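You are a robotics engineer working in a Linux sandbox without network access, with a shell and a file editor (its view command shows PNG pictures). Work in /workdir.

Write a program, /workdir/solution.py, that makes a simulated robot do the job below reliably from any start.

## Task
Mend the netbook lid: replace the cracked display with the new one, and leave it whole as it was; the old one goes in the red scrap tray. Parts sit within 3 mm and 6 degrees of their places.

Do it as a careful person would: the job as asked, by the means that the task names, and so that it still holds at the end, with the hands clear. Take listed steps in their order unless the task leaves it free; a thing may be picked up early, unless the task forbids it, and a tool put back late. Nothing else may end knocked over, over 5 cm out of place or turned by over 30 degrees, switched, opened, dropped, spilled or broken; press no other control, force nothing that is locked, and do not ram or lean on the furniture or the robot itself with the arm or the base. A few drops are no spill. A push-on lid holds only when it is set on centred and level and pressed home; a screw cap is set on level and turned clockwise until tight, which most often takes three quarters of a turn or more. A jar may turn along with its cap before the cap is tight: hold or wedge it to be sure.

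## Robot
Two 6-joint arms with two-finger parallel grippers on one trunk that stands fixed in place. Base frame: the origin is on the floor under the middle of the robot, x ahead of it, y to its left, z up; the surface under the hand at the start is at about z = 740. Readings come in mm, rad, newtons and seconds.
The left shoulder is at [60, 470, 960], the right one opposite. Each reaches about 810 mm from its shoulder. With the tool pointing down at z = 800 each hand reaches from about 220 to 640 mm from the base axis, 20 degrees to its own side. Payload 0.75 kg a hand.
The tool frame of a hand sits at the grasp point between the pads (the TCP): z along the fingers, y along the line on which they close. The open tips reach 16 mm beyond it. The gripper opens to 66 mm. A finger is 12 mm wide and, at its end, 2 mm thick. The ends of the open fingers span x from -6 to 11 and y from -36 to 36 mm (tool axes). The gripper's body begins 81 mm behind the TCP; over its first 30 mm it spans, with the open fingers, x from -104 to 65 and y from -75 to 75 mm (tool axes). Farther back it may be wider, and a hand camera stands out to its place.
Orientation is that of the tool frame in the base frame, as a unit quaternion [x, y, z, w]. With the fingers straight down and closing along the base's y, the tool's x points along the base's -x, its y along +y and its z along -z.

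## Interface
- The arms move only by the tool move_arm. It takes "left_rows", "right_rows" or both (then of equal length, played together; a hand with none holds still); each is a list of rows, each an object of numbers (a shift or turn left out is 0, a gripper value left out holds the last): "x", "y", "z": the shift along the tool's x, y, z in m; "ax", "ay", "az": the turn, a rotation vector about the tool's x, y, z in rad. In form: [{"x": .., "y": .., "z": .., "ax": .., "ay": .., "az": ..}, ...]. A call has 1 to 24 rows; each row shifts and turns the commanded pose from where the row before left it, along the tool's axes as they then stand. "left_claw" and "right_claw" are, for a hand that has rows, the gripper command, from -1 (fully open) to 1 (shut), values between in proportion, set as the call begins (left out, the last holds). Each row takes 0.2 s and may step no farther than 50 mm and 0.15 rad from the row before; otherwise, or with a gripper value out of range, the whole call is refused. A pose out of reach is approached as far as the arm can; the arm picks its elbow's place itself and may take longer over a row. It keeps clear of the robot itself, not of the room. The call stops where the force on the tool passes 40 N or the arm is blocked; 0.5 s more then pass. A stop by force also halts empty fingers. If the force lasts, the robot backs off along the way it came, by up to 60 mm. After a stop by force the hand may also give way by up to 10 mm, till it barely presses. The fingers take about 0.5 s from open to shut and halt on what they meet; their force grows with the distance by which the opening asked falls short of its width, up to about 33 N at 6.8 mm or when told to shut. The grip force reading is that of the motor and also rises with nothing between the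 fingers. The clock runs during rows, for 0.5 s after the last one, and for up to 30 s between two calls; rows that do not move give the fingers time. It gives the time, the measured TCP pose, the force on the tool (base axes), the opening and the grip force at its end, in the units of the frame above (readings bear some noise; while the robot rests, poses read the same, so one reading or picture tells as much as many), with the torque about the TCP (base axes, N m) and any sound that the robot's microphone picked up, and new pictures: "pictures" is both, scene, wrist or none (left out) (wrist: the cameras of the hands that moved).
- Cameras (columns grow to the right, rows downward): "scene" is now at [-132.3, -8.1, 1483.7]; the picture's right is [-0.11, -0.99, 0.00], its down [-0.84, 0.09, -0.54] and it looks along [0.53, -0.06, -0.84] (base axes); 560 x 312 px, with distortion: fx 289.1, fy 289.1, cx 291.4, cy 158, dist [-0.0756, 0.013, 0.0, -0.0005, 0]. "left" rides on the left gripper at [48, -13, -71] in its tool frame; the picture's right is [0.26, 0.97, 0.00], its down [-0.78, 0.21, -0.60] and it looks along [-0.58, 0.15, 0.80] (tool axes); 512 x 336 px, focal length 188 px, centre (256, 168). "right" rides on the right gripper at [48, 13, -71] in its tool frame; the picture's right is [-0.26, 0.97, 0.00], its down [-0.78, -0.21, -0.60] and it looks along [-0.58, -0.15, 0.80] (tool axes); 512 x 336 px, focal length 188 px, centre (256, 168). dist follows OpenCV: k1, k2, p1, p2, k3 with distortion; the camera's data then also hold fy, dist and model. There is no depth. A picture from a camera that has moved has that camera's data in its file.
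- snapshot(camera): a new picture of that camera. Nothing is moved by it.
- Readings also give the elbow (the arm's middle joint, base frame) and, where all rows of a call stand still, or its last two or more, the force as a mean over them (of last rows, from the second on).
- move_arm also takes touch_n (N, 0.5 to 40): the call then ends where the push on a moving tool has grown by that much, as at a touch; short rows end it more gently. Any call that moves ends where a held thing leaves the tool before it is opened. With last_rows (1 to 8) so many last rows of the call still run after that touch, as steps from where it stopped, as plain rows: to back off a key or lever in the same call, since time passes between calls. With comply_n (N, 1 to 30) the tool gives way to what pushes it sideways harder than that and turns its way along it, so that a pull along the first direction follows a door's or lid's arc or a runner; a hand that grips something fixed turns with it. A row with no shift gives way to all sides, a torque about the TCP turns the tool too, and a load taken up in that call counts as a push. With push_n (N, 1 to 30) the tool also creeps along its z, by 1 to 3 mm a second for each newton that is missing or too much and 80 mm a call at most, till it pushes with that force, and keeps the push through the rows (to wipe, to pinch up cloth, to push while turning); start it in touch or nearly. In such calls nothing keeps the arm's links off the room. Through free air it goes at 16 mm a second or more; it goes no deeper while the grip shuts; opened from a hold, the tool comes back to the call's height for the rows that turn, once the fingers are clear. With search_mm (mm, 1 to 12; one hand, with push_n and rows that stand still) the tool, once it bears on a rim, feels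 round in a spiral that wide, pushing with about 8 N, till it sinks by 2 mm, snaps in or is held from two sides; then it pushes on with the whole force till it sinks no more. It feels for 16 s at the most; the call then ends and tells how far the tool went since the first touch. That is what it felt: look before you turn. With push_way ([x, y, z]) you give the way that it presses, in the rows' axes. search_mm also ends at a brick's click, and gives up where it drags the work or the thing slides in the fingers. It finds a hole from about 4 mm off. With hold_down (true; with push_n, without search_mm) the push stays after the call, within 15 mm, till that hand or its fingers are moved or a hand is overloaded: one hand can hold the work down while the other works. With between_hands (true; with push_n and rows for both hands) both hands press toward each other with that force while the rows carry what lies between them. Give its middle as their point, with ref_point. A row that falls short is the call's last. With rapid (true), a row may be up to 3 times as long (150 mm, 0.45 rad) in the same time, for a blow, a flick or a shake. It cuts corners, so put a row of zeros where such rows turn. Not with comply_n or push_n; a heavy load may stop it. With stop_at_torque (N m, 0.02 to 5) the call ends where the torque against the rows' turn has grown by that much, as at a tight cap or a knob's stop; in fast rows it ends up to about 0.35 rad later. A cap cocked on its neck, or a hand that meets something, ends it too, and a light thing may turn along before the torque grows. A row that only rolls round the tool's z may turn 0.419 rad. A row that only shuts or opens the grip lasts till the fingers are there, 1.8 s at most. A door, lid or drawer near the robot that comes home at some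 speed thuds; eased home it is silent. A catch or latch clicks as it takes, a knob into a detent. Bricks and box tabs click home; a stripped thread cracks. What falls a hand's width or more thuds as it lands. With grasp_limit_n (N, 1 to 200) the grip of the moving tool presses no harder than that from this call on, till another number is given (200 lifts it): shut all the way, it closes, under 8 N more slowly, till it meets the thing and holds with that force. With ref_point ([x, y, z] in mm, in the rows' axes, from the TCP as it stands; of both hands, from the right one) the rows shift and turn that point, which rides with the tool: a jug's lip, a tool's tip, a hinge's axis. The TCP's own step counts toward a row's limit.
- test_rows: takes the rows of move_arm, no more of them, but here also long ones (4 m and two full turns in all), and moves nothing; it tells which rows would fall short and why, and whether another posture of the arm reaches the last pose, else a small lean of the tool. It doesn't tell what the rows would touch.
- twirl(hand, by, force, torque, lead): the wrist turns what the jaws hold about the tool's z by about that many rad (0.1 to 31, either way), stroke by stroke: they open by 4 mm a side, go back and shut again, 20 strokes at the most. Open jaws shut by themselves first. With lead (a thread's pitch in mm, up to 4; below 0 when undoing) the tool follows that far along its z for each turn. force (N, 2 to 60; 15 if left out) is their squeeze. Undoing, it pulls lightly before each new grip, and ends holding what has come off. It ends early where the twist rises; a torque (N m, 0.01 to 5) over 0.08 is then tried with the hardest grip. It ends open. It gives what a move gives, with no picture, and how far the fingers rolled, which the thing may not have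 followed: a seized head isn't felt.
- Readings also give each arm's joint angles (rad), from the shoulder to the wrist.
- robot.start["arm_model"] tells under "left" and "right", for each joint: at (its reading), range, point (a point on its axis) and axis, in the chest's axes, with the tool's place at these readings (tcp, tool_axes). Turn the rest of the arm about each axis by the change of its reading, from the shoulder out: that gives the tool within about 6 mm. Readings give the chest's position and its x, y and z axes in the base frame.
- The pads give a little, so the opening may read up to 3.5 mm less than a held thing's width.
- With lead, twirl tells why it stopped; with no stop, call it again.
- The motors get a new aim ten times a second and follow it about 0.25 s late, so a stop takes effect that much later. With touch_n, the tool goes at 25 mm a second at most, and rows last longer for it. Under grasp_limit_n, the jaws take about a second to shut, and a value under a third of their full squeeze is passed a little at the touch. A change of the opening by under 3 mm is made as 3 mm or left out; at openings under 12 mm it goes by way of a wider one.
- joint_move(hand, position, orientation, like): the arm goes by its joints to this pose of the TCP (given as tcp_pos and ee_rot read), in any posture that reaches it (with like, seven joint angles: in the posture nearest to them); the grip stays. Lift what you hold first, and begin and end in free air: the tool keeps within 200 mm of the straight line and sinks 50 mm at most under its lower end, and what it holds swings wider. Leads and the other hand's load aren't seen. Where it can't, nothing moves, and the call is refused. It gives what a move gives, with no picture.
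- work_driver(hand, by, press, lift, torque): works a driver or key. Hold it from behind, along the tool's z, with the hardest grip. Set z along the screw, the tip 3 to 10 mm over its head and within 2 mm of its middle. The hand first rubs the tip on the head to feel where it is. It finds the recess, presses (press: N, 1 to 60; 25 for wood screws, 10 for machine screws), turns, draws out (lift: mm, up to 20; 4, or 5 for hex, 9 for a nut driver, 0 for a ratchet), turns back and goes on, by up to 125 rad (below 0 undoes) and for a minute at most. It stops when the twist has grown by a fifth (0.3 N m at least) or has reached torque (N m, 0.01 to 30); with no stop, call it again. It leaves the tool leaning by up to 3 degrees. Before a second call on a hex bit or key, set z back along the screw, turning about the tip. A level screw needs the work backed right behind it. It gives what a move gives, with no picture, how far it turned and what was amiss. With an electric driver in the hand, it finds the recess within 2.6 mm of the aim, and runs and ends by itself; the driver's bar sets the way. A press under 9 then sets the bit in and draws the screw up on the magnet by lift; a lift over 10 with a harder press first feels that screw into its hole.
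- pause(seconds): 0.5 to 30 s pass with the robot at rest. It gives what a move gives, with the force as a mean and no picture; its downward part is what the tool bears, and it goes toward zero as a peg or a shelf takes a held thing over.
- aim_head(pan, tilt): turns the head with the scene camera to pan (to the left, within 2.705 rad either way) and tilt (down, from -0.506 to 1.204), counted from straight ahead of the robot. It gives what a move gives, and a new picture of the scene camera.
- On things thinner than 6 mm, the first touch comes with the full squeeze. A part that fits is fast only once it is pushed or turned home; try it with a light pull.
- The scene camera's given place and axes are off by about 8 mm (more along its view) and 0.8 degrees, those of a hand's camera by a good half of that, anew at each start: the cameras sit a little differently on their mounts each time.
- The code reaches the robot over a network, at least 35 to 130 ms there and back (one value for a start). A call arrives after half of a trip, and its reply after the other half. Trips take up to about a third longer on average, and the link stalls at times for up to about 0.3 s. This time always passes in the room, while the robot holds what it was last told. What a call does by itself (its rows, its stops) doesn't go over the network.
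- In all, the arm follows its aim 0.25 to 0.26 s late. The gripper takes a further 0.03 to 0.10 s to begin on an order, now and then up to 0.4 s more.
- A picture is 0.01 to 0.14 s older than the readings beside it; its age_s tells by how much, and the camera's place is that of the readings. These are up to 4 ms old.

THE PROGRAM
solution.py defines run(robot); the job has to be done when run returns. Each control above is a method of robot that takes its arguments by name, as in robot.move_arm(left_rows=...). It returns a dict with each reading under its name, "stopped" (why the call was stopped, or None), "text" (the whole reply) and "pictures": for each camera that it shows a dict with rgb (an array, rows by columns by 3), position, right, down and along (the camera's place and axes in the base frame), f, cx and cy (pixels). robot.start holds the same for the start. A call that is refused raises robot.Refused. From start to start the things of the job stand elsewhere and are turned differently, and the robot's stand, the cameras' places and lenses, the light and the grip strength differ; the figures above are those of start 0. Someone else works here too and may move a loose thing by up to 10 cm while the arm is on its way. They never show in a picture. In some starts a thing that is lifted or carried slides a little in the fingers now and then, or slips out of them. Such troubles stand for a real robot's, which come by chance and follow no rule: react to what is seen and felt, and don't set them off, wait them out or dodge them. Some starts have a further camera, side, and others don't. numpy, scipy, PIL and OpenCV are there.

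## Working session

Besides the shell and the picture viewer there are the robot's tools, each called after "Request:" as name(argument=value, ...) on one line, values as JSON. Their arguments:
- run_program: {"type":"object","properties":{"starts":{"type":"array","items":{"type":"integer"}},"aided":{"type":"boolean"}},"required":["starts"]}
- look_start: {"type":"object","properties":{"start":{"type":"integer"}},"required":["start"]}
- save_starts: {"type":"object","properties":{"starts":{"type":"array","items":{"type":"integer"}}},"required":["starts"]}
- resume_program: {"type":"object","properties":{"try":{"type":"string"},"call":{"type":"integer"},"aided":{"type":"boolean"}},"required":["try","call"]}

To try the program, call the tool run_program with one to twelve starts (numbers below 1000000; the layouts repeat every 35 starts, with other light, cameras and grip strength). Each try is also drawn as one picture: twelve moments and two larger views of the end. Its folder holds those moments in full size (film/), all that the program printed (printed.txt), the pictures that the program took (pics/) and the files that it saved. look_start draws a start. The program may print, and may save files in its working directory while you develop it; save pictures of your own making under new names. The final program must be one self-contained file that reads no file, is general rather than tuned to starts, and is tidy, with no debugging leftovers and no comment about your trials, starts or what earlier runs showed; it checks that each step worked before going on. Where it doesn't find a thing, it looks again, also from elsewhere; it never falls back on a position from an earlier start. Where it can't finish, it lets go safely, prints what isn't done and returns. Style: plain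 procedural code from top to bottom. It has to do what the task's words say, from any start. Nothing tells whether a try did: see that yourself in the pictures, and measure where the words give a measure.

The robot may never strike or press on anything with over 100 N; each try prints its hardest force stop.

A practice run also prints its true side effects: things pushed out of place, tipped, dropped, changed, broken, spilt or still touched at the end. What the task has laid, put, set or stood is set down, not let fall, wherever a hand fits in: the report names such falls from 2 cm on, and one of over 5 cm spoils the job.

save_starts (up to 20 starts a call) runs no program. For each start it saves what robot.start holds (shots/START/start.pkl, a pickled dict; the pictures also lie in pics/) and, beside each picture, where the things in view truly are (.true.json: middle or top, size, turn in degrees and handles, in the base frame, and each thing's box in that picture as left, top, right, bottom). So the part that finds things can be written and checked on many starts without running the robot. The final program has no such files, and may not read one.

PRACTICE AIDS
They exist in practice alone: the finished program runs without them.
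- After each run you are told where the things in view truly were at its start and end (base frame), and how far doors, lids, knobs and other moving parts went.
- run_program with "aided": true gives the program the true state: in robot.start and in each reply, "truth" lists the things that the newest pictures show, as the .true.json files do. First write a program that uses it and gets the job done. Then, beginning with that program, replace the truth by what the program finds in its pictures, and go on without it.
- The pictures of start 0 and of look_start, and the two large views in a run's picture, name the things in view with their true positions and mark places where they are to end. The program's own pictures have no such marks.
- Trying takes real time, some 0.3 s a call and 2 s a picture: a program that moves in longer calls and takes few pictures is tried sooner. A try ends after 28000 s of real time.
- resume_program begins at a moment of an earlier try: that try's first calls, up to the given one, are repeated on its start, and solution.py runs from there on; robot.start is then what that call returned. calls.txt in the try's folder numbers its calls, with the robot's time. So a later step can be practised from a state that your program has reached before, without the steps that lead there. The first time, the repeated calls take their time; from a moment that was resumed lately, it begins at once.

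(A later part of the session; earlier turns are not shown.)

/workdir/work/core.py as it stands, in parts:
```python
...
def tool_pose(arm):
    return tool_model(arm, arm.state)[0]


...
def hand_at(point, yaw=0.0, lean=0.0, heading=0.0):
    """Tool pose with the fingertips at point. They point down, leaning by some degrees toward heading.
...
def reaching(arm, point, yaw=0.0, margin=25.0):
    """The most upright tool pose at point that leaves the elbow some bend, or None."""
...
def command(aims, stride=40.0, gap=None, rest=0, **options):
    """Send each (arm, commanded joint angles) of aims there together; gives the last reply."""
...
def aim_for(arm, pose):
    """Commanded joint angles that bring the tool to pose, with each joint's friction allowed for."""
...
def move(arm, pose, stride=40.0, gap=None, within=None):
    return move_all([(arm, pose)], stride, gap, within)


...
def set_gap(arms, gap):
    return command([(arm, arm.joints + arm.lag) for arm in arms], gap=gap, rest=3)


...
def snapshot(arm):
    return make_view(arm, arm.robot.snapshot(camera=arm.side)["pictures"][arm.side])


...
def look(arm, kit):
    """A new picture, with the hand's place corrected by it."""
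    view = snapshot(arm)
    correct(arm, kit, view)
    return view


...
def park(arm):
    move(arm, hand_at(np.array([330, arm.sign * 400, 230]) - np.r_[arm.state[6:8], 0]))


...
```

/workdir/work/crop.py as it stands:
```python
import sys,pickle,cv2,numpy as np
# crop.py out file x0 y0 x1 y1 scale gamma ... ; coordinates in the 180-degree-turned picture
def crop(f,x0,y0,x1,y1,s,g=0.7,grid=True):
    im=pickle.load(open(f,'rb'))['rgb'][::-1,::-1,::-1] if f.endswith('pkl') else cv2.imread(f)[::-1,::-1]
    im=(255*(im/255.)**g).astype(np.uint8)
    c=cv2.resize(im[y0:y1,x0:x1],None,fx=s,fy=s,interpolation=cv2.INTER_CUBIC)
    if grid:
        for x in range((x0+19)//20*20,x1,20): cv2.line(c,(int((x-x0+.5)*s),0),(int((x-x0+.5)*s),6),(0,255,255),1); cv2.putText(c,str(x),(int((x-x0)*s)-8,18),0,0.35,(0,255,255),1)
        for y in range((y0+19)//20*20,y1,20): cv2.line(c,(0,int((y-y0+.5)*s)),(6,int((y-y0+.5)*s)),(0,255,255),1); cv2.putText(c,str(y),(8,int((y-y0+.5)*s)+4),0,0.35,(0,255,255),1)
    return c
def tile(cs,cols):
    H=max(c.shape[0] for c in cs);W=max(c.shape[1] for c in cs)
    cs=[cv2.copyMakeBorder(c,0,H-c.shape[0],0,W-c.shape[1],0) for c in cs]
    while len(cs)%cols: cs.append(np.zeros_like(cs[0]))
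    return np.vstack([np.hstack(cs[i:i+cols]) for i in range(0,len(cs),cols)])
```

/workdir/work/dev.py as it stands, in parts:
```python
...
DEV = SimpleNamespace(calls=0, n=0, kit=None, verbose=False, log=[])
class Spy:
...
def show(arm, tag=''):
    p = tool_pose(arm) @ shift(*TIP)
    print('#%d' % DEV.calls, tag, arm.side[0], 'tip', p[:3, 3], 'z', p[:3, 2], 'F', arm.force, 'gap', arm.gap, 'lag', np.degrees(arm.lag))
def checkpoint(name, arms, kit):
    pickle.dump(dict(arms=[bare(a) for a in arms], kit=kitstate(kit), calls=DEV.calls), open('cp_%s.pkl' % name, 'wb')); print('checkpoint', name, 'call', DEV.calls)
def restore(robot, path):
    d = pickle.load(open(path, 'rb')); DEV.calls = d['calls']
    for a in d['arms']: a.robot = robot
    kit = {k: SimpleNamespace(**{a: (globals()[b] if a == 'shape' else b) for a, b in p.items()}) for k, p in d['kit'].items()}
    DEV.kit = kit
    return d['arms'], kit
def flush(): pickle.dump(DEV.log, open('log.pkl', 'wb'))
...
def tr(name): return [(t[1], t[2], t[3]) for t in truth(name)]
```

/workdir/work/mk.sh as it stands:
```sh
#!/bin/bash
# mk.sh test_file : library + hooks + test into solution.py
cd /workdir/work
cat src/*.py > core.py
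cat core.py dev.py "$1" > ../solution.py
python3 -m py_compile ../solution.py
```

View /workdir/work/a.png

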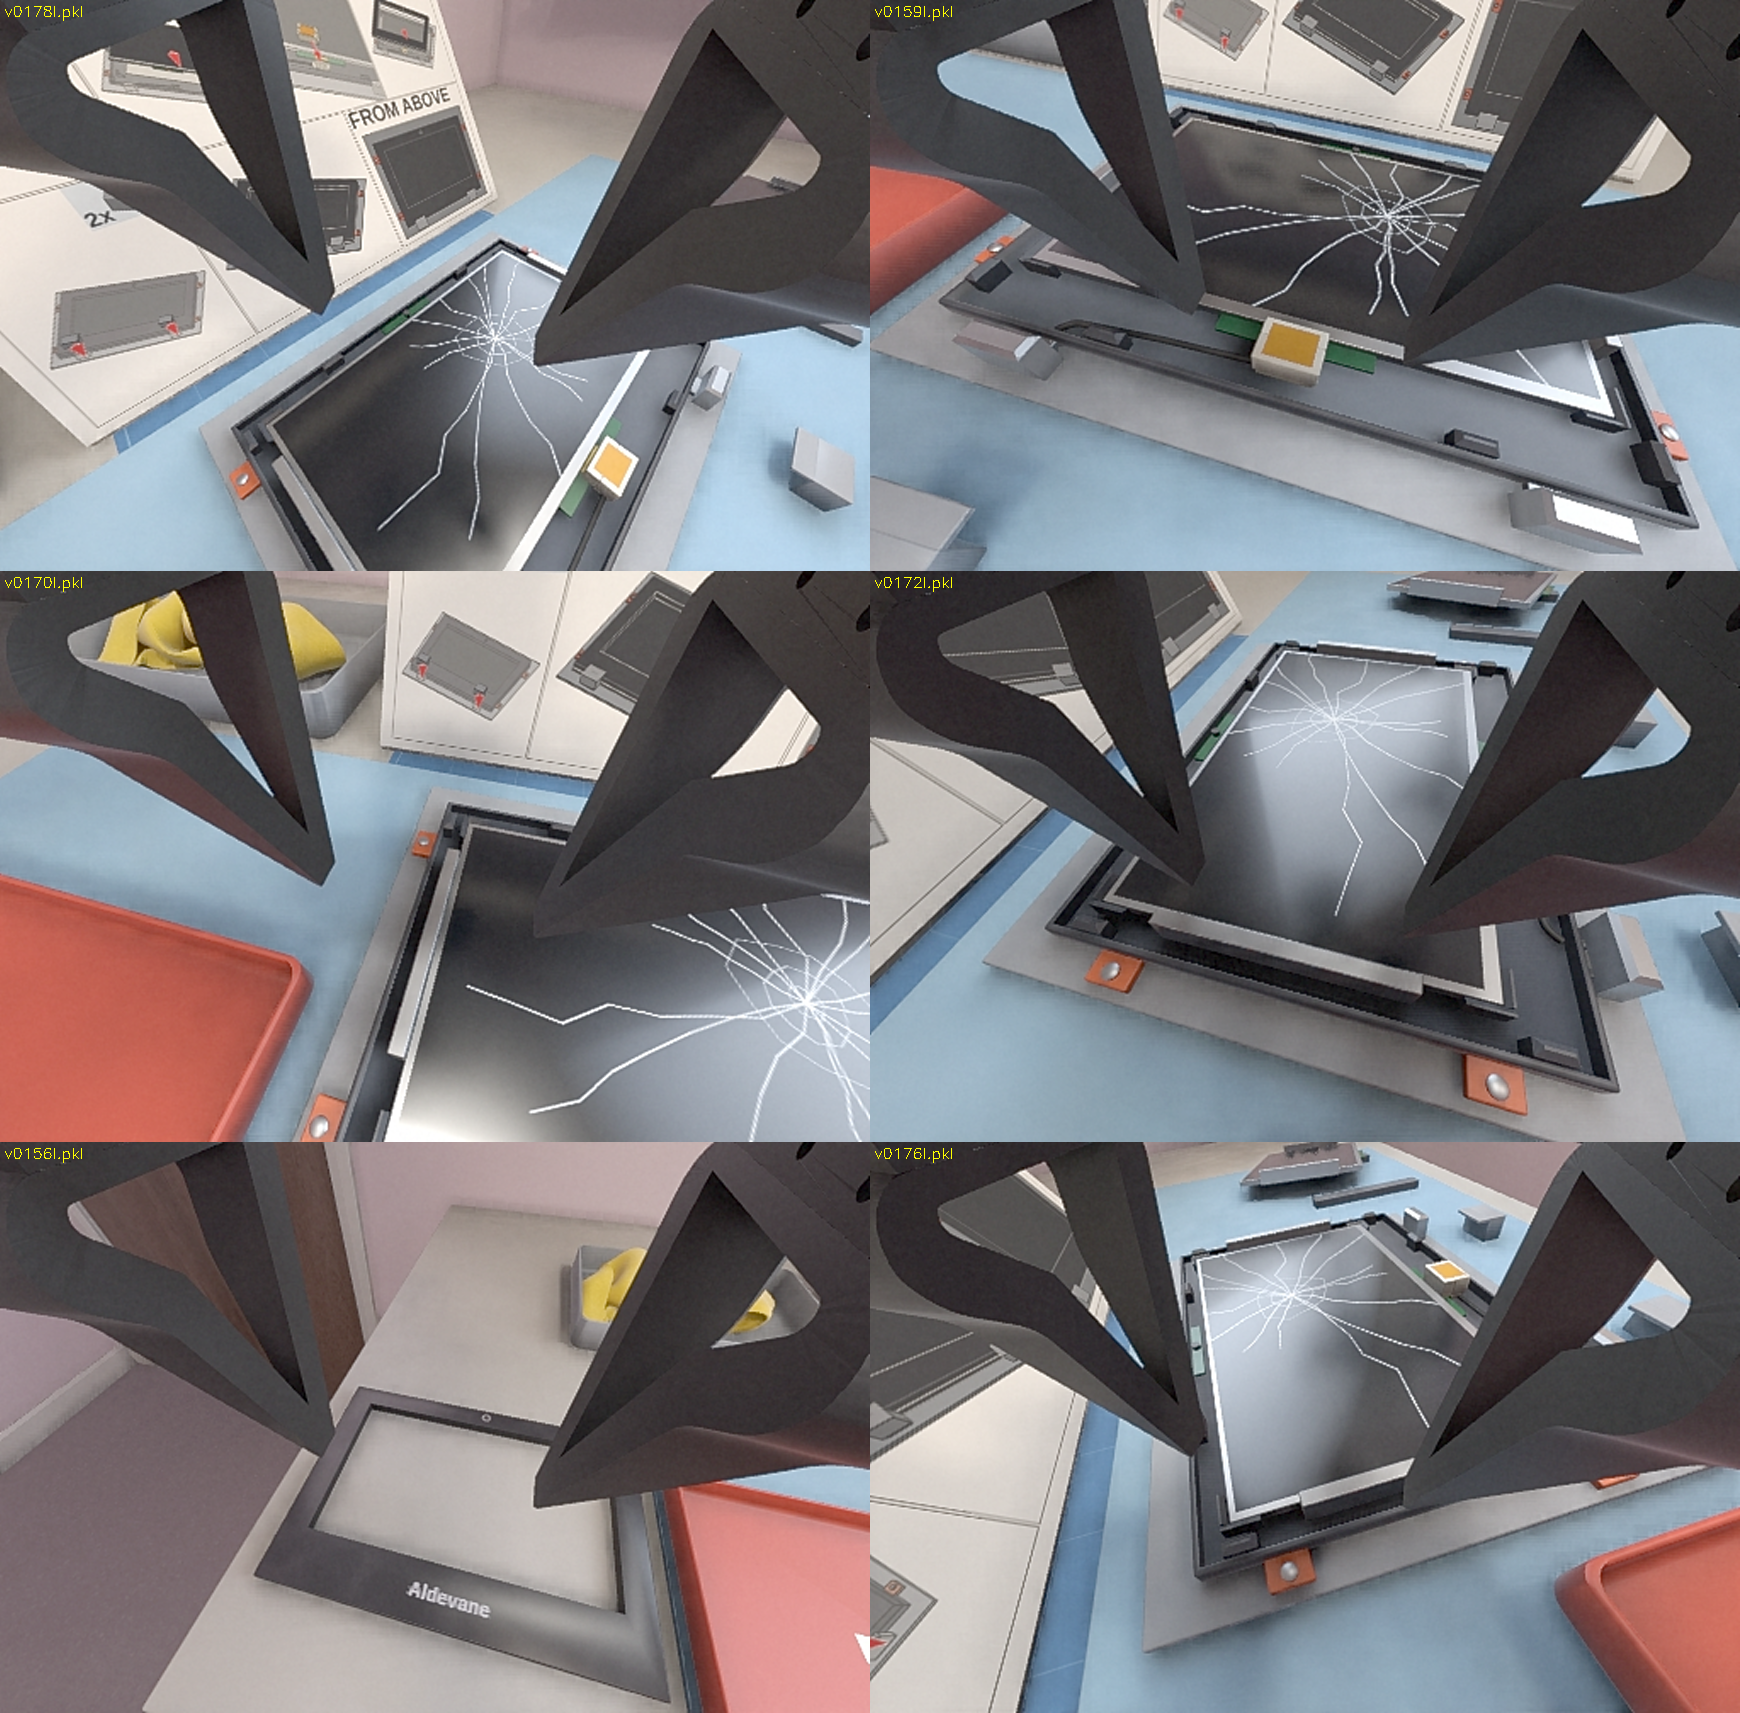

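```bash
cd /workdir/work; python3 - <<'E'
from crop import *
R='../runs/012_start0/'
cv2.imwrite('a.png',tile([crop(R+f,140,130,340,290,3.3) for f in ['v0159l.pkl','v0161l.pkl','v0163l.pkl','v0165l.pkl','v0168l.pkl','v0174l.pkl']],3))
E
```

```text
(no output)
```

View /workdir/work/a.png

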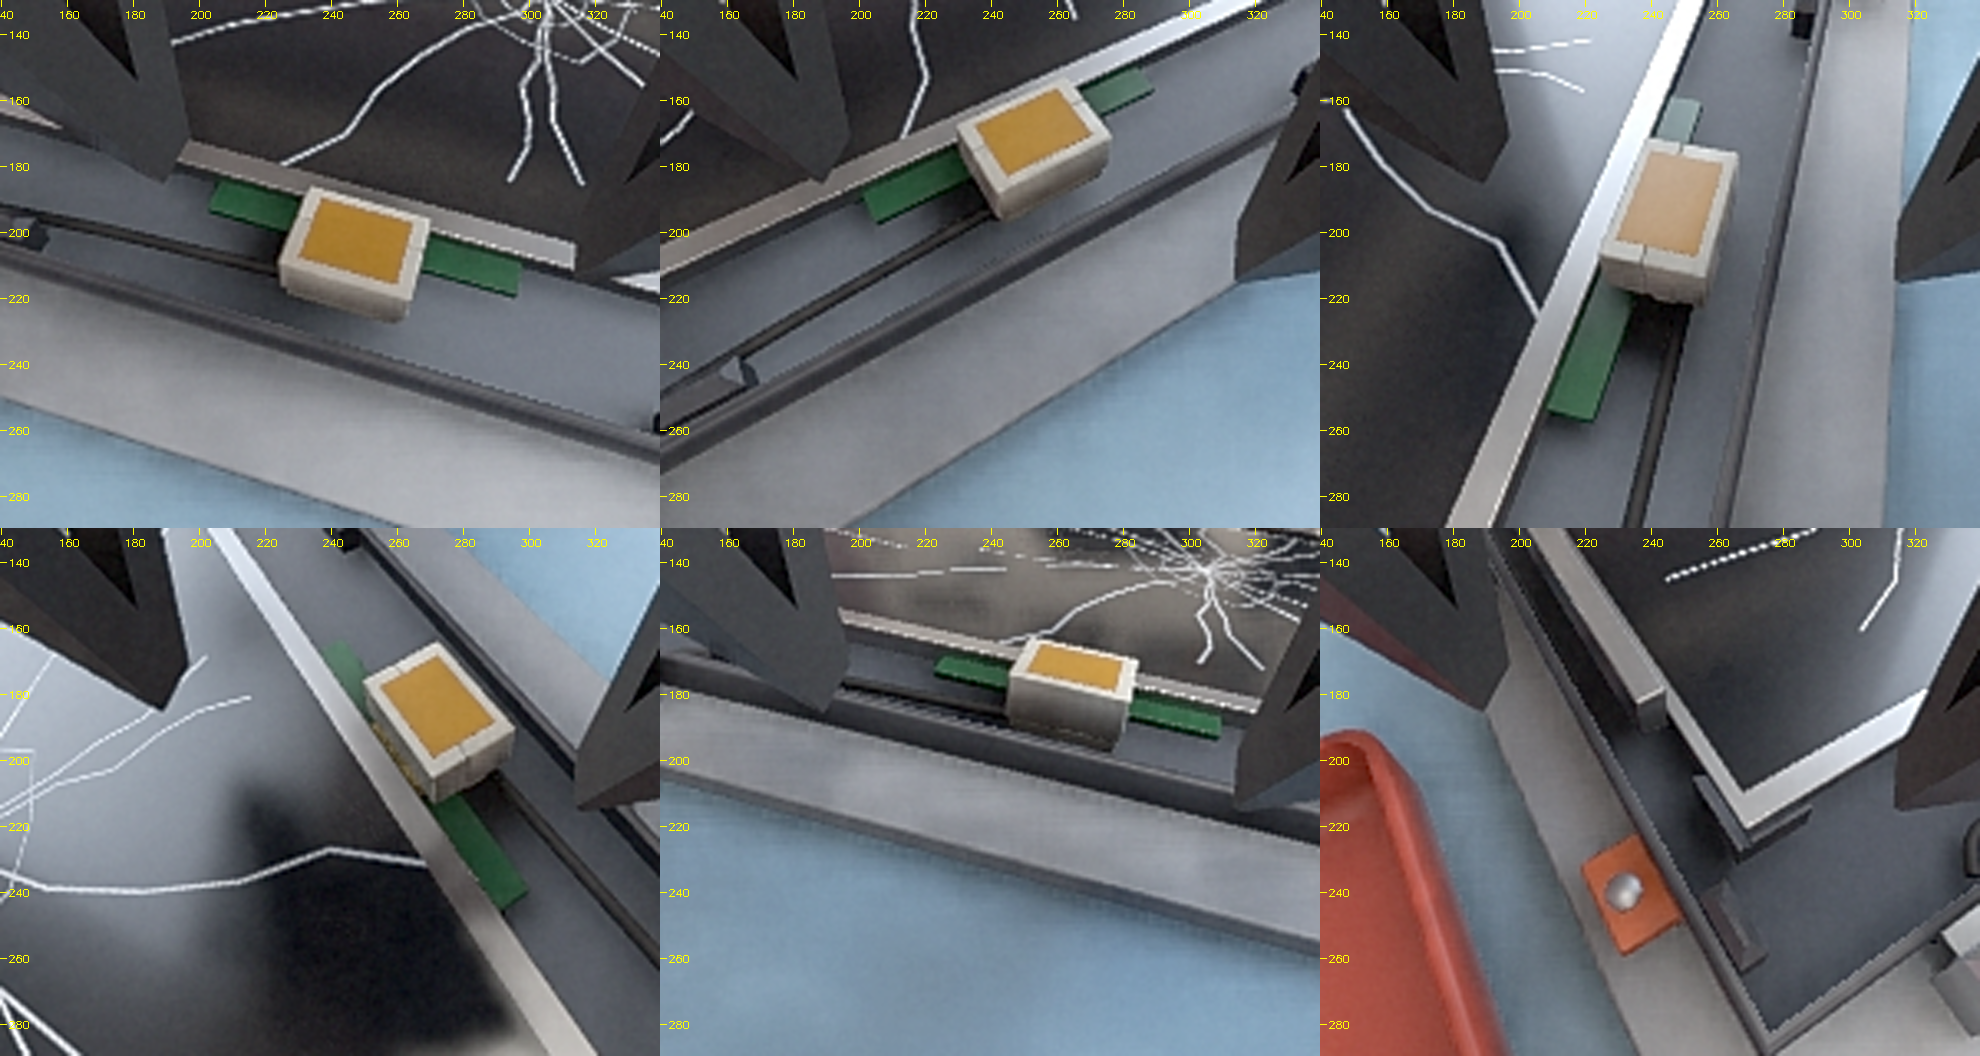

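```bash
cd /workdir/work; cat > t5.py <<'E'
def run(robot):
    robot = Spy(robot)
    arms, kit = restore(robot, '/workdir/runs/012_start0/cp_open.pkl')
    arm = arms[0]; s = 1
    at = lambda z, x=-76, y=0: hand_at((x, y * s, z))
    move(arm, at(70), gap=38); look(arm, kit)
    move(arm, at(30), within=1.2); look(arm, kit)
    move(arm, at(15.5), stride=8, within=1.0); show(arm); look(arm, kit)
    r = set_gap([arm], 0); show(arm, 'shut')
    for z in range(19, 60, 4):
        r = command([(arm, aim_for(arm, at(z)))], 5, rest=2); show(arm, z)
        if tool_pose(arm)[2, 3] - 16 > 28: break
    look(arm, kit); print(tr('plug'))
    move(arm, at(30, -104, 12), stride=10); show(arm); look(arm, kit); print(tr('plug'))
    move(arm, at(18, -104, 12), stride=10, within=1.2)
    command([(arm, aim_for(arm, at(3, -104, 12)))], 2, touch_n=8); show(arm, 'down')
    set_gap([arm], 38); move(arm, at(40, -104, 12), stride=10); look(arm, kit); print(tr('plug'))
    for p, yaw in (((-75, 0, 35), 0), ((-75, 0, 35), -90), ((-60, 0, 35), -135)):
        move(arm, reaching(arm, p, yaw), gap=66); look(arm, kit)
    print(tr('plug'))
    at = lambda z, x=7, y=120.5: hand_at((x, y * s, z))
    move(arm, at(60), gap=16); look(arm, kit)
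    checkpoint('unplugged', arms, kit)
    move(arm, at(30), within=1.2); look(arm, kit)
    move(arm, at(16.5), stride=8, within=1.0); show(arm); look(arm, kit)
    r = set_gap([arm], 0); show(arm, 'shut')
    for z in range(20, 70, 5):
        r = command([(arm, aim_for(arm, at(z)))], 5, rest=2); show(arm, z); snapshot(arm); print('      ', tr('cracked'))
        if tool_pose(arm)[2, 3] - 16 > 50: break
    robot.pause(seconds=10); snapshot(arm); print('      ', tr('cracked'))
    checkpoint('lifted', arms, kit)
    flush()
E
./mk.sh t5.py
```

```text
(no output)
```

Request:
resume_program(try="012_start0", call=180, aided=true)

```text
start 0: the program ran to its end; ended at 314 s after 69 calls; force stops 0; side effects: lid cracked is still touched; picture: runs/013_start0/film.png
truly, at the start (base frame, mm): new display middle [402.0, -381.0, 759.0], turned -109.0 degrees; black bezel middle [493.0, 0.0, 764.0], turned -90.0 degrees; grey hinge cover middle [396.0, 92.0, 764.0], turned -90.0 degrees; grey hinge cover middle [396.0, -92.0, 764.0], turned -90.0 degrees; cracked display middle [497.0, 0.0, 760.0], turned -90.0 degrees; lid scrap top [386.0, 300.0, 749.0], turned -90.0 degrees; blue kit board middle [458.0, 0.0, 746.0], turned -90.0 degrees; netbook lid middle [493.0, 0.0, 757.0], turned -90.0 degrees; red scrap tray middle [386.0, 300.0, 756.0], turned -90.0 degrees
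truly, at the end (base frame, mm): new display middle [402.0, -381.0, 759.0], turned -109.0 degrees; white video plug middle [391.0, 12.0, 756.0], turned -90.0 degrees; black bezel middle [421.0, 586.0, 745.0], turned -90.0 degrees; grey hinge cover middle [340.0, 80.0, 754.0], turned -88.0 degrees; grey hinge cover middle [339.0, -81.0, 754.0], turned -90.0 degrees; cracked display middle [496.0, 3.0, 780.0], turned -90.0 degrees; lid scrap top [386.0, 300.0, 749.0], turned -90.0 degrees; netbook lid middle [493.0, 0.0, 757.0], turned -90.0 degrees; blue kit board middle [458.0, 0.0, 746.0], turned -90.0 degrees; red scrap tray middle [386.0, 300.0, 756.0], turned -90.0 degrees; lid leaflet middle [744.0, -9.0, 873.0], turned -89.0 degrees; grey tray middle [738.0, 375.0, 760.0], turned -90.0 degrees; yellow cloth middle [746.0, 396.0, 763.0], its own corners [[767.0, 285.0, 745.0], [777.0, 399.0, 745.0], [667.0, 472.0, 745.0], [801.0, 364.0, 745.0]], 21% lying open
.53  0.11  0.11 -0.3 ]
#197 35 l tip [-75.29  -0.3   35.19] z [-0.  0. -1.] F [-1.5  1.  -1.8] gap 23.6 lag [ 0.01 -1.29  0.79  0.12 -0.6  -0.26]
[([419.0, 0.0, 782.0], -90.0, 0)]
#199  l tip [-101.19   13.43   27.31] z [-0.  0. -1.] F [ 6.6 -7.2 -1.9] gap 23.6 lag [ 0.24 -0.68  0.45  0.04 -0.22  0.3 ]
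[([393.0, 14.0, 773.0], -90.0, 0)]
   #206 stopped in row 13 (left hand): the force on the tool changed by as much as was asked; the commanded pose now l []
#206 down l tip [-103.45   11.72   11.42] z [-0. -0. -1.] F [-4.5  5.6  0.3] gap 23.6 lag [0. 0. 0. 0. 0. 0.]
[([391.0, 12.0, 756.0], -90.0, 0)]
[([391.0, 12.0, 756.0], -90.0, 0)]
checkpoint unplugged call 217
#227  l tip [  6.03 122.12  17.07] z [-0.01  0.01 -1.  ] F [-1.   2.3 -1.2] gap 15.7 lag [ 0.2  -0.48 -0.36  0.05 -0.22 -0.27]
#229 shut l tip [  6.45 120.93  18.1 ] z [-0.  0. -1.] F [-0.7 -0.2 -0.5] gap 5.4 lag [ 0.16 -0.45 -0.3   0.02 -0.07 -0.21]
#230 20 l tip [  6.26 121.15  18.49] z [-0.  0. -1.] F [ 1.3 -0.9 -1.1] gap 5.4 lag [ 0.06 -0.86 -0.25  0.03 -0.11  0.37]
       [([497.0, 1.0, 761.0], -90.0, 0)]
#232 25 l tip [  6.3  120.87  21.22] z [-0.  0. -1.] F [ 4.  -3.1 -3.9] gap 5.4 lag [ 0.02 -1.09 -0.29  0.03  0.31  0.37]
       [([496.0, 1.0, 762.0], -90.0, 1)]
#234 30 l tip [  5.28 121.91  25.72] z [-0.01  0.01 -1.  ] F [ 0.8 -0.6 -3.9] gap 5.4 lag [-0.09 -1.08 -0.52  0.09  0.09  0.25]
       [([496.0, 2.0, 764.0], -90.0, 2)]
#236 35 l tip [  5.33 122.15  29.76] z [-0.01  0.01 -1.  ] F [ 3.4 -1.9 -4.8] gap 5.6 lag [-0.11 -1.11 -0.64  0.1   0.25 -0.26]
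       [([496.0, 2.0, 766.0], -90.0, 3)]
#238 40 l tip [  5.23 122.61  33.23] z [-0.01  0.01 -1.  ] F [ 2.3 -1.  -5.1] gap 5.6 lag [ 0.03 -1.31 -0.57  0.11  0.2  -0.32]
       [([496.0, 2.0, 768.0], -90.0, 4)]
#240 45 l tip [  5.29 122.63  38.57] z [-0.01  0.01 -1.  ] F [ 2.5 -1.4 -4.9] gap 5.6 lag [ 0.18 -1.26 -0.6   0.12  0.2  -0.21]
       [([496.0, 3.0, 771.0], -90.0, 5)]
#242 50 l tip [  4.4  123.1   42.83] z [-0.01  0.01 -1.  ] F [ 1.  -0.5 -5.2] gap 5.6 lag [ 0.2  -1.24 -0.79  0.12  0.17  0.25]
       [([496.0, 3.0, 774.0], -90.0, 6)]
#244 55 l tip [  4.94 122.73  48.19] z [-0.01  0.01 -1.  ] F [ 1.3 -1.  -5.8] gap 5.8 lag [ 0.17 -1.35 -0.49  0.12 -0.   -0.3 ]
       [([496.0, 3.0, 777.0], -90.0, 7)]
#246 60 l tip [  4.88 123.06  54.03] z [-0.01  0.01 -1.  ] F [ 2.  -1.2 -6. ] gap 5.8 lag [ 0.18 -1.29 -0.45  0.13 -0.19 -0.34]
       [([496.0, 4.0, 779.0], -90.0, 8)]
       [([496.0, 3.0, 780.0], -90.0, 10)]
checkpoint lifted call 249
```

```bash
cd /workdir/work; head -9 ../runs/013_start0/printed.txt | cut -c1-140; ls ../runs/013_start0/*.pkl | xargs -n1 basename | tr '\n' ' '; python3 - <<'E'
from crop import *
import glob
R='../runs/013_start0/'
fs=sorted(glob.glob(R+'v*.pkl'))
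cv2.imwrite('a.png',tile([crop(f,140,120,340,280,3.3) for f in [fs[3],fs[5],fs[6],fs[7],fs[11],fs[-1]]],3))
E
```

```text
#190  l tip [-76.6    0.7   15.56] z [-0.  0. -1.] F [-3.2  3.6  0.6] gap 38.0 lag [ 0.19  0.68  0.28  0.01 -0.22  0.01]
#192 shut l tip [-75.74  -0.43  15.15] z [ 0. -0. -1.] F [ 3.1 -3.8  4.6] gap 23.6 lag [0.16 0.65 0.29 0.   0.1  0.01]
   #193  ['heard: pop']
#193 19 l tip [-75.43  -0.89  17.48] z [-0.  0. -1.] F [ 6.3 -8.5 -1.6] gap 23.6 lag [-0.05 -1.46  1.    0.07 -0.38 -0.12]
#194 23 l tip [-76.37   0.74  18.54] z [-0.  0. -1.] F [ 7.2 -9.8 -1.2] gap 23.6 lag [-0.11 -0.86 -0.06  0.1   0.38 -0.19]
#195 27 l tip [-75.53   0.22  27.82] z [-0.  0. -1.] F [-1.1  2.5 -2.6] gap 23.6 lag [-0.04 -1.04  0.41  0.11 -0.5  -0.23]
#196 31 l tip [-75.7   -0.14  27.21] z [ 0.  0. -1.] F [ 7.4 -9.5 -2.1] gap 23.6 lag [ 0.07 -1.09  0.53  0.11  0.11 -0.3 ]
#197 35 l tip [-75.29  -0.3   35.19] z [-0.  0. -1.] F [-1.5  1.  -1.8] gap 23.6 lag [ 0.01 -1.29  0.79  0.12 -0.6  -0.26]
[([419.0, 0.0, 782.0], -90.0, 0)]
cp_lifted.pkl cp_unplugged.pkl log.pkl v0182l.pkl v0189l.pkl v0191l.pkl v0198l.pkl v0200l.pkl v0209l.pkl v0211l.pkl v0213l.pkl v0215l.pkl v0217l.pkl v0221l.pkl v0228l.pkl v0231l.pkl v0233l.pkl v0235l.pkl v0237l.pkl v0239l.pkl v0241l.pkl v0243l.pkl v0245l.pkl v0247l.pkl v0249l.pkl 
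```

View /workdir/work/a.png

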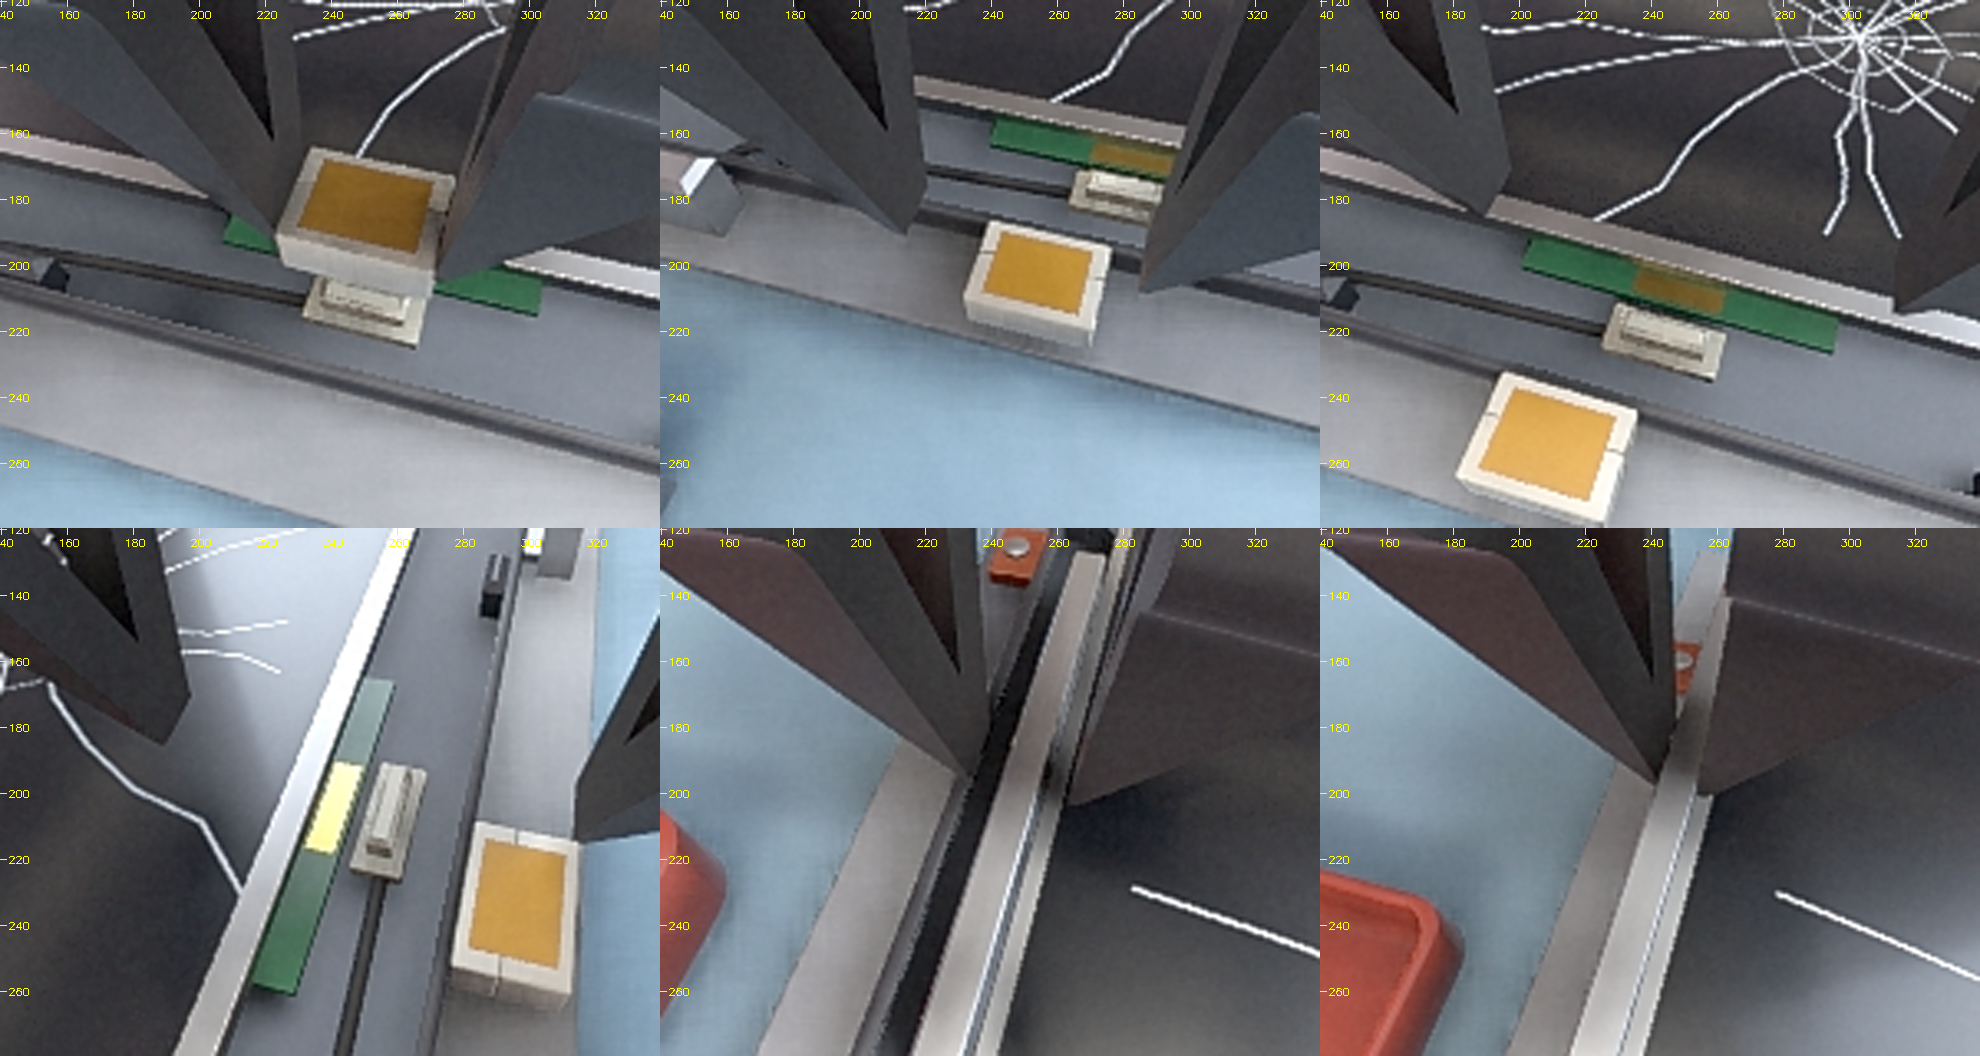

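```bash
cd /workdir/work; cat > t6.py <<'E'
def run(robot):
    robot = Spy(robot)
    arms, kit = restore(robot, '/workdir/runs/013_start0/cp_unplugged.pkl')
    arm = arms[0]; s = 1
    at = lambda z, x=7, y=120.5: hand_at((x, y * s, z))
    move(arm, at(30), within=1.0); look(arm, kit)
    move(arm, at(18), stride=8, within=0.8); show(arm)
    for z in (15, 13, 11):
        command([(arm, aim_for(arm, at(z)))], 5, rest=2); show(arm, z)
    r = set_gap([arm], 0); show(arm, 'shut'); print(r['left_gripper_force']); snapshot(arm)
    for z in (22, 30, 45, 60, 80, 100):
        r = command([(arm, aim_for(arm, at(z)))], 8, rest=2); show(arm, z); snapshot(arm); print('      ', tr('cracked'), r['left_ft_torque'])
    for i in range(3):
        r = robot.pause(seconds=10); snapshot(arm); print('      ', tr('cracked'), r['left_ft_torque'], r['left_finger_gap'])
    checkpoint('lifted', arms, kit)
    flush()
E
./mk.sh t6.py
```

```text
(no output)
```

Request:
resume_program(try="013_start0", call=217, aided=true)

```text
start 0: the program ran to its end; ended at 339 s after 36 calls; force stops 0; side effects: lid cracked is still touched; picture: runs/014_start0/film.png
truly, at the start (base frame, mm): new display middle [402.0, -381.0, 759.0], turned -109.0 degrees; black bezel middle [493.0, 0.0, 764.0], turned -90.0 degrees; grey hinge cover middle [396.0, 92.0, 764.0], turned -90.0 degrees; grey hinge cover middle [396.0, -92.0, 764.0], turned -90.0 degrees; cracked display middle [497.0, 0.0, 760.0], turned -90.0 degrees; lid scrap top [386.0, 300.0, 749.0], turned -90.0 degrees; blue kit board middle [458.0, 0.0, 746.0], turned -90.0 degrees; netbook lid middle [493.0, 0.0, 757.0], turned -90.0 degrees; red scrap tray middle [386.0, 300.0, 756.0], turned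 -90.0 degrees
truly, at the end (base frame, mm): new display middle [402.0, -381.0, 759.0], turned -109.0 degrees; white video plug middle [391.0, 12.0, 756.0], turned -90.0 degrees; black bezel middle [421.0, 586.0, 745.0], turned -90.0 degrees; grey hinge cover middle [340.0, 80.0, 754.0], turned -88.0 degrees; grey hinge cover middle [339.0, -81.0, 754.0], turned -90.0 degrees; cracked display middle [495.0, -1.0, 845.0], turned -90.0 degrees; lid scrap top [386.0, 300.0, 749.0], turned -90.0 degrees; netbook lid middle [493.0, 0.0, 757.0], turned -90.0 degrees; blue kit board middle [458.0, 0.0, 746.0], turned -90.0 degrees; red scrap tray middle [386.0, 300.0, 756.0], turned -90.0 degrees; lid leaflet middle [744.0, -9.0, 873.0], turned -89.0 degrees; grey tray middle [738.0, 375.0, 760.0], turned -90.0 degrees; yellow cloth middle [746.0, 396.0, 763.0], its own corners [[767.0, 285.0, 745.0], [777.0, 399.0, 745.0], [667.0, 472.0, 745.0], [801.0, 364.0, 745.0]], 21% lying open
#230  l tip [  7.11 120.42  17.85] z [-0. -0. -1.] F [ 5.3 -4.4 -2.2] gap 15.7 lag [ 0.24 -0.68  0.45 -0.05  0.05  0.09]
#231 15 l tip [  5.98 121.59  14.96] z [-0.  0. -1.] F [-6.8  5.5  2. ] gap 15.7 lag [ 0.22  0.87  0.07 -0.05 -0.22 -0.01]
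#232 13 l tip [  8.63 118.77  16.47] z [ 0.01 -0.01 -1.  ] F [-6.1  4.1  1.4] gap 15.7 lag [ 0.16  1.03 -0.43 -0.13  0.05 -0.4 ]
#233 11 l tip [  8.38 118.88  14.56] z [ 0.01 -0.01 -1.  ] F [-0.9 -0.9  3.5] gap 15.8 lag [ 0.07  1.05  0.43 -0.13  0.37 -0.4 ]
#234 shut l tip [  8.75 121.08  14.77] z [ 0.01 -0.   -1.  ] F [-2.3  3.   3.7] gap 5.4 lag [ 0.17  1.05  0.48  0.15  0.02 -0.4 ]
33.2
#236 22 l tip [  8.08 121.09  20.08] z [-0.    0.01 -1.  ] F [ 4.5 -3.  -4.3] gap 5.4 lag [ 0.28 -1.33  0.45  0.25 -0.38 -0.4 ]
       [([496.0, 0.0, 763.0], -90.0, 1)] [0.16, -0.05, -0.04]
#238 30 l tip [  5.97 121.18  26.  ] z [-0.01  0.   -1.  ] F [ 7.7 -5.7 -4.6] gap 5.6 lag [ 0.23 -1.11  0.5  -0.04  0.2  -0.4 ]
       [([495.0, 0.0, 766.0], -89.0, 3)] [0.24, -0.11, 0.08]
#240 45 l tip [  5.65 122.16  41.25] z [-0.01  0.01 -1.  ] F [ 0.5 -0.3 -4.7] gap 5.6 lag [ 0.2  -1.26 -0.06 -0.02 -0.42 -0.28]
       [([494.0, 1.0, 780.0], -90.0, 4)] [0.2, -0.04, 0.04]
#242 60 l tip [  7.19 120.88  59.83] z [ 0. -0. -1.] F [ 3.  -2.3 -4.3] gap 5.6 lag [ 0.2  -0.57 -0.68  0.07  0.43  0.08]
       [([496.0, 0.0, 799.0], -90.0, 3)] [0.25, -0.08, -0.02]
#244 80 l tip [  4.96 123.02  77.09] z [-0.    0.01 -1.  ] F [ 1.4 -1.4 -4.1] gap 5.6 lag [ 0.21 -0.38 -1.58  0.11  0.67  0.21]
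       [([493.0, 2.0, 816.0], -90.0, 3)] [0.22, -0.08, -0.03]
#246 100 l tip [  5.01 123.04  96.44] z [-0.01  0.01 -1.  ] F [ 0.8 -0.5 -4.1] gap 5.6 lag [ 0.27 -0.41 -1.66  0.12  0.73  0.14]
       [([493.0, 2.0, 836.0], -90.0, 3)] [0.19, -0.1, -0.06]
       [([494.0, 1.0, 840.0], -90.0, 3)] [0.2, -0.03, -0.03] 5.6
       [([495.0, 0.0, 843.0], -90.0, 3)] [0.24, -0.02, -0.04] 5.6
       [([495.0, -1.0, 845.0], -90.0, 2)] [0.24, -0.01, -0.04] 5.6
checkpoint lifted call 253
```

```bash
cd /workdir/work; cat > t7.py <<'E'
def run(robot):
    robot = Spy(robot)
    arms, kit = restore(robot, '/workdir/runs/014_start0/cp_lifted.pkl')
    arm = arms[0]; s = 1
    at = lambda z, x=7, y=120.5: hand_at((x, y * s, z))
    move(arm, at(80, -102, 417), stride=20); look(arm, kit); print(tr('cracked'))
    move(arm, at(45, -102, 417), stride=10, within=1.5); look(arm, kit); print(tr('cracked'))
    move(arm, at(11, -102, 417), stride=4); show(arm); snapshot(arm); print(tr('cracked'))
    set_gap([arm], 14); move(arm, at(60, -102, 417), stride=8); look(arm, kit); print(tr('cracked'))
    for p, yaw in (((-70, 330, 110), -30), ((-70, 360, 70), -90), ((-50, 120, 100), -45), ((-60, 110, 25), -45), ((-64, 117, 25), -135), ((70, 110, 25), -45), ((70, 110, 25), -135), ((0, 110, 25), 0), ((0, 120, 25), -90),  ((-75, 70, 25), 0), ((-20, 20, 130), -45)):
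        move(arm, reaching(arm, p, yaw), gap=66); v = look(arm, kit); print(DEV.calls, p, yaw, round(v.share, 2))
    park(arm)
    arm = arms[1]
    for p, yaw in (((-50, -120, 100), 45), ((-64, -117, 25), 45), ((70, -110, 25), 45), ((-60, -250, 200), 0), ((-91, -381, 200), 0), ((-91, -381, 90), -20), ((-140, -381, 40), -20), ((-50, -270, 45), -20), ((-91, -381, 90), 70), ((-91, -381, 90), -110)):
        move(arm, reaching(arm, p, yaw), gap=66); v = look(arm, kit); print(DEV.calls, p, yaw, round(v.share, 2))
    print([t for t in DEV.truth if 'new' in t['name']])
    park(arm)
    checkpoint('empty', arms, kit)
    flush()
E
./mk.sh t7.py
```

```text
(no output)
```

Request:
resume_program(try="014_start0", call=253, aided=true)

```text
start 0: the program ran to its end; ended at 419 s after 56 calls; force stops 0; side effects: none; picture: runs/015_start0/film.png
truly, at the start (base frame, mm): new display middle [402.0, -381.0, 759.0], turned -109.0 degrees; black bezel middle [493.0, 0.0, 764.0], turned -90.0 degrees; grey hinge cover middle [396.0, 92.0, 764.0], turned -90.0 degrees; grey hinge cover middle [396.0, -92.0, 764.0], turned -90.0 degrees; cracked display middle [497.0, 0.0, 760.0], turned -90.0 degrees; lid scrap top [386.0, 300.0, 749.0], turned -90.0 degrees; blue kit board middle [458.0, 0.0, 746.0], turned -90.0 degrees; netbook lid middle [493.0, 0.0, 757.0], turned -90.0 degrees; red scrap tray middle [386.0, 300.0, 756.0], turned -90.0 degrees
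truly, at the end (base frame, mm): new display middle [402.0, -381.0, 759.0], turned -109.0 degrees; white video plug middle [391.0, 12.0, 756.0], turned -90.0 degrees; black bezel middle [421.0, 586.0, 745.0], turned -90.0 degrees; grey hinge cover middle [340.0, 80.0, 754.0], turned -88.0 degrees; grey hinge cover middle [339.0, -81.0, 754.0], turned -90.0 degrees; cracked display middle [390.0, 297.0, 755.0], turned -89.0 degrees; lid scrap top [386.0, 300.0, 749.0], turned -90.0 degrees; red scrap tray middle [386.0, 300.0, 756.0], turned -90.0 degrees
   #255 correct l 0.33 [0. 0. 0.] [0. 0. 0.]
[([388.0, 291.0, 824.0], -89.0, 2)]
   #259 correct l 0.51 [-0.11 -0.55 -0.17] [-0.07 -0.02  0.09]
[([389.0, 297.0, 786.0], -90.0, 3)]
#260  l tip [-101.74  416.8    10.51] z [ 0.01  0.   -1.  ] F [ 0.5 -0.1  1.3] gap 5.4 lag [-0.    0.68  0.24  0.05  0.22 -0.3 ]
[([390.0, 297.0, 757.0], -89.0, 0)]
[([390.0, 297.0, 755.0], -89.0, 0)]
266 (-70, 330, 110) -30 0.75
268 (-70, 360, 70) -90 0.95
270 (-50, 120, 100) -45 0.98
272 (-60, 110, 25) -45 0.99
274 (-64, 117, 25) -135 0.82
276 (70, 110, 25) -45 1.0
278 (70, 110, 25) -135 0.77
280 (0, 110, 25) 0 0.9
282 (0, 120, 25) -90 0.81
284 (-75, 70, 25) 0 0.92
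286 (-20, 20, 130) -45 0.95
289 (-50, -120, 100) 45 0.92
291 (-64, -117, 25) 45 0.81
293 (70, -110, 25) 45 0.97
295 (-60, -250, 200) 0 0.69
297 (-91, -381, 200) 0 0.74
   #299 correct r 0.49 [0. 0. 0.] [0. 0. 0.]
299 (-91, -381, 90) -20 0.49
301 (-140, -381, 40) -20 0.64
303 (-50, -270, 45) -20 0.78
305 (-91, -381, 90) 70 0.77
308 (-91, -381, 90) -110 0.75
[{'name': 'new display', 'centre': [402.0, -381.0, 759.0], 'size': [247.0, 150.0, 13.0], 'yaw': -109.0, 'tilt': 5, 'foot_top_z': [739.0, 778.0], 'handles': [[443.0, -269.0, 771.0], [367.0, -497.0, 751.0]]}]
checkpoint empty call 309
```

```bash
cd /workdir/work; python3 - <<'E'
from crop import *
R='../runs/015_start0/'
ims=[crop(R+'v0286l.pkl',130,90,460,336,2,.55),crop(R+'v0270l.pkl',150,30,480,276,2,.55)]+[crop(R+f,150,120,340,262,3.47,.5) for f in ['v0272l.pkl','v0274l.pkl','v0276l.pkl','v0278l.pkl']]
cv2.imwrite('a.png',tile(ims,3))
E
```

```text
(no output)
```

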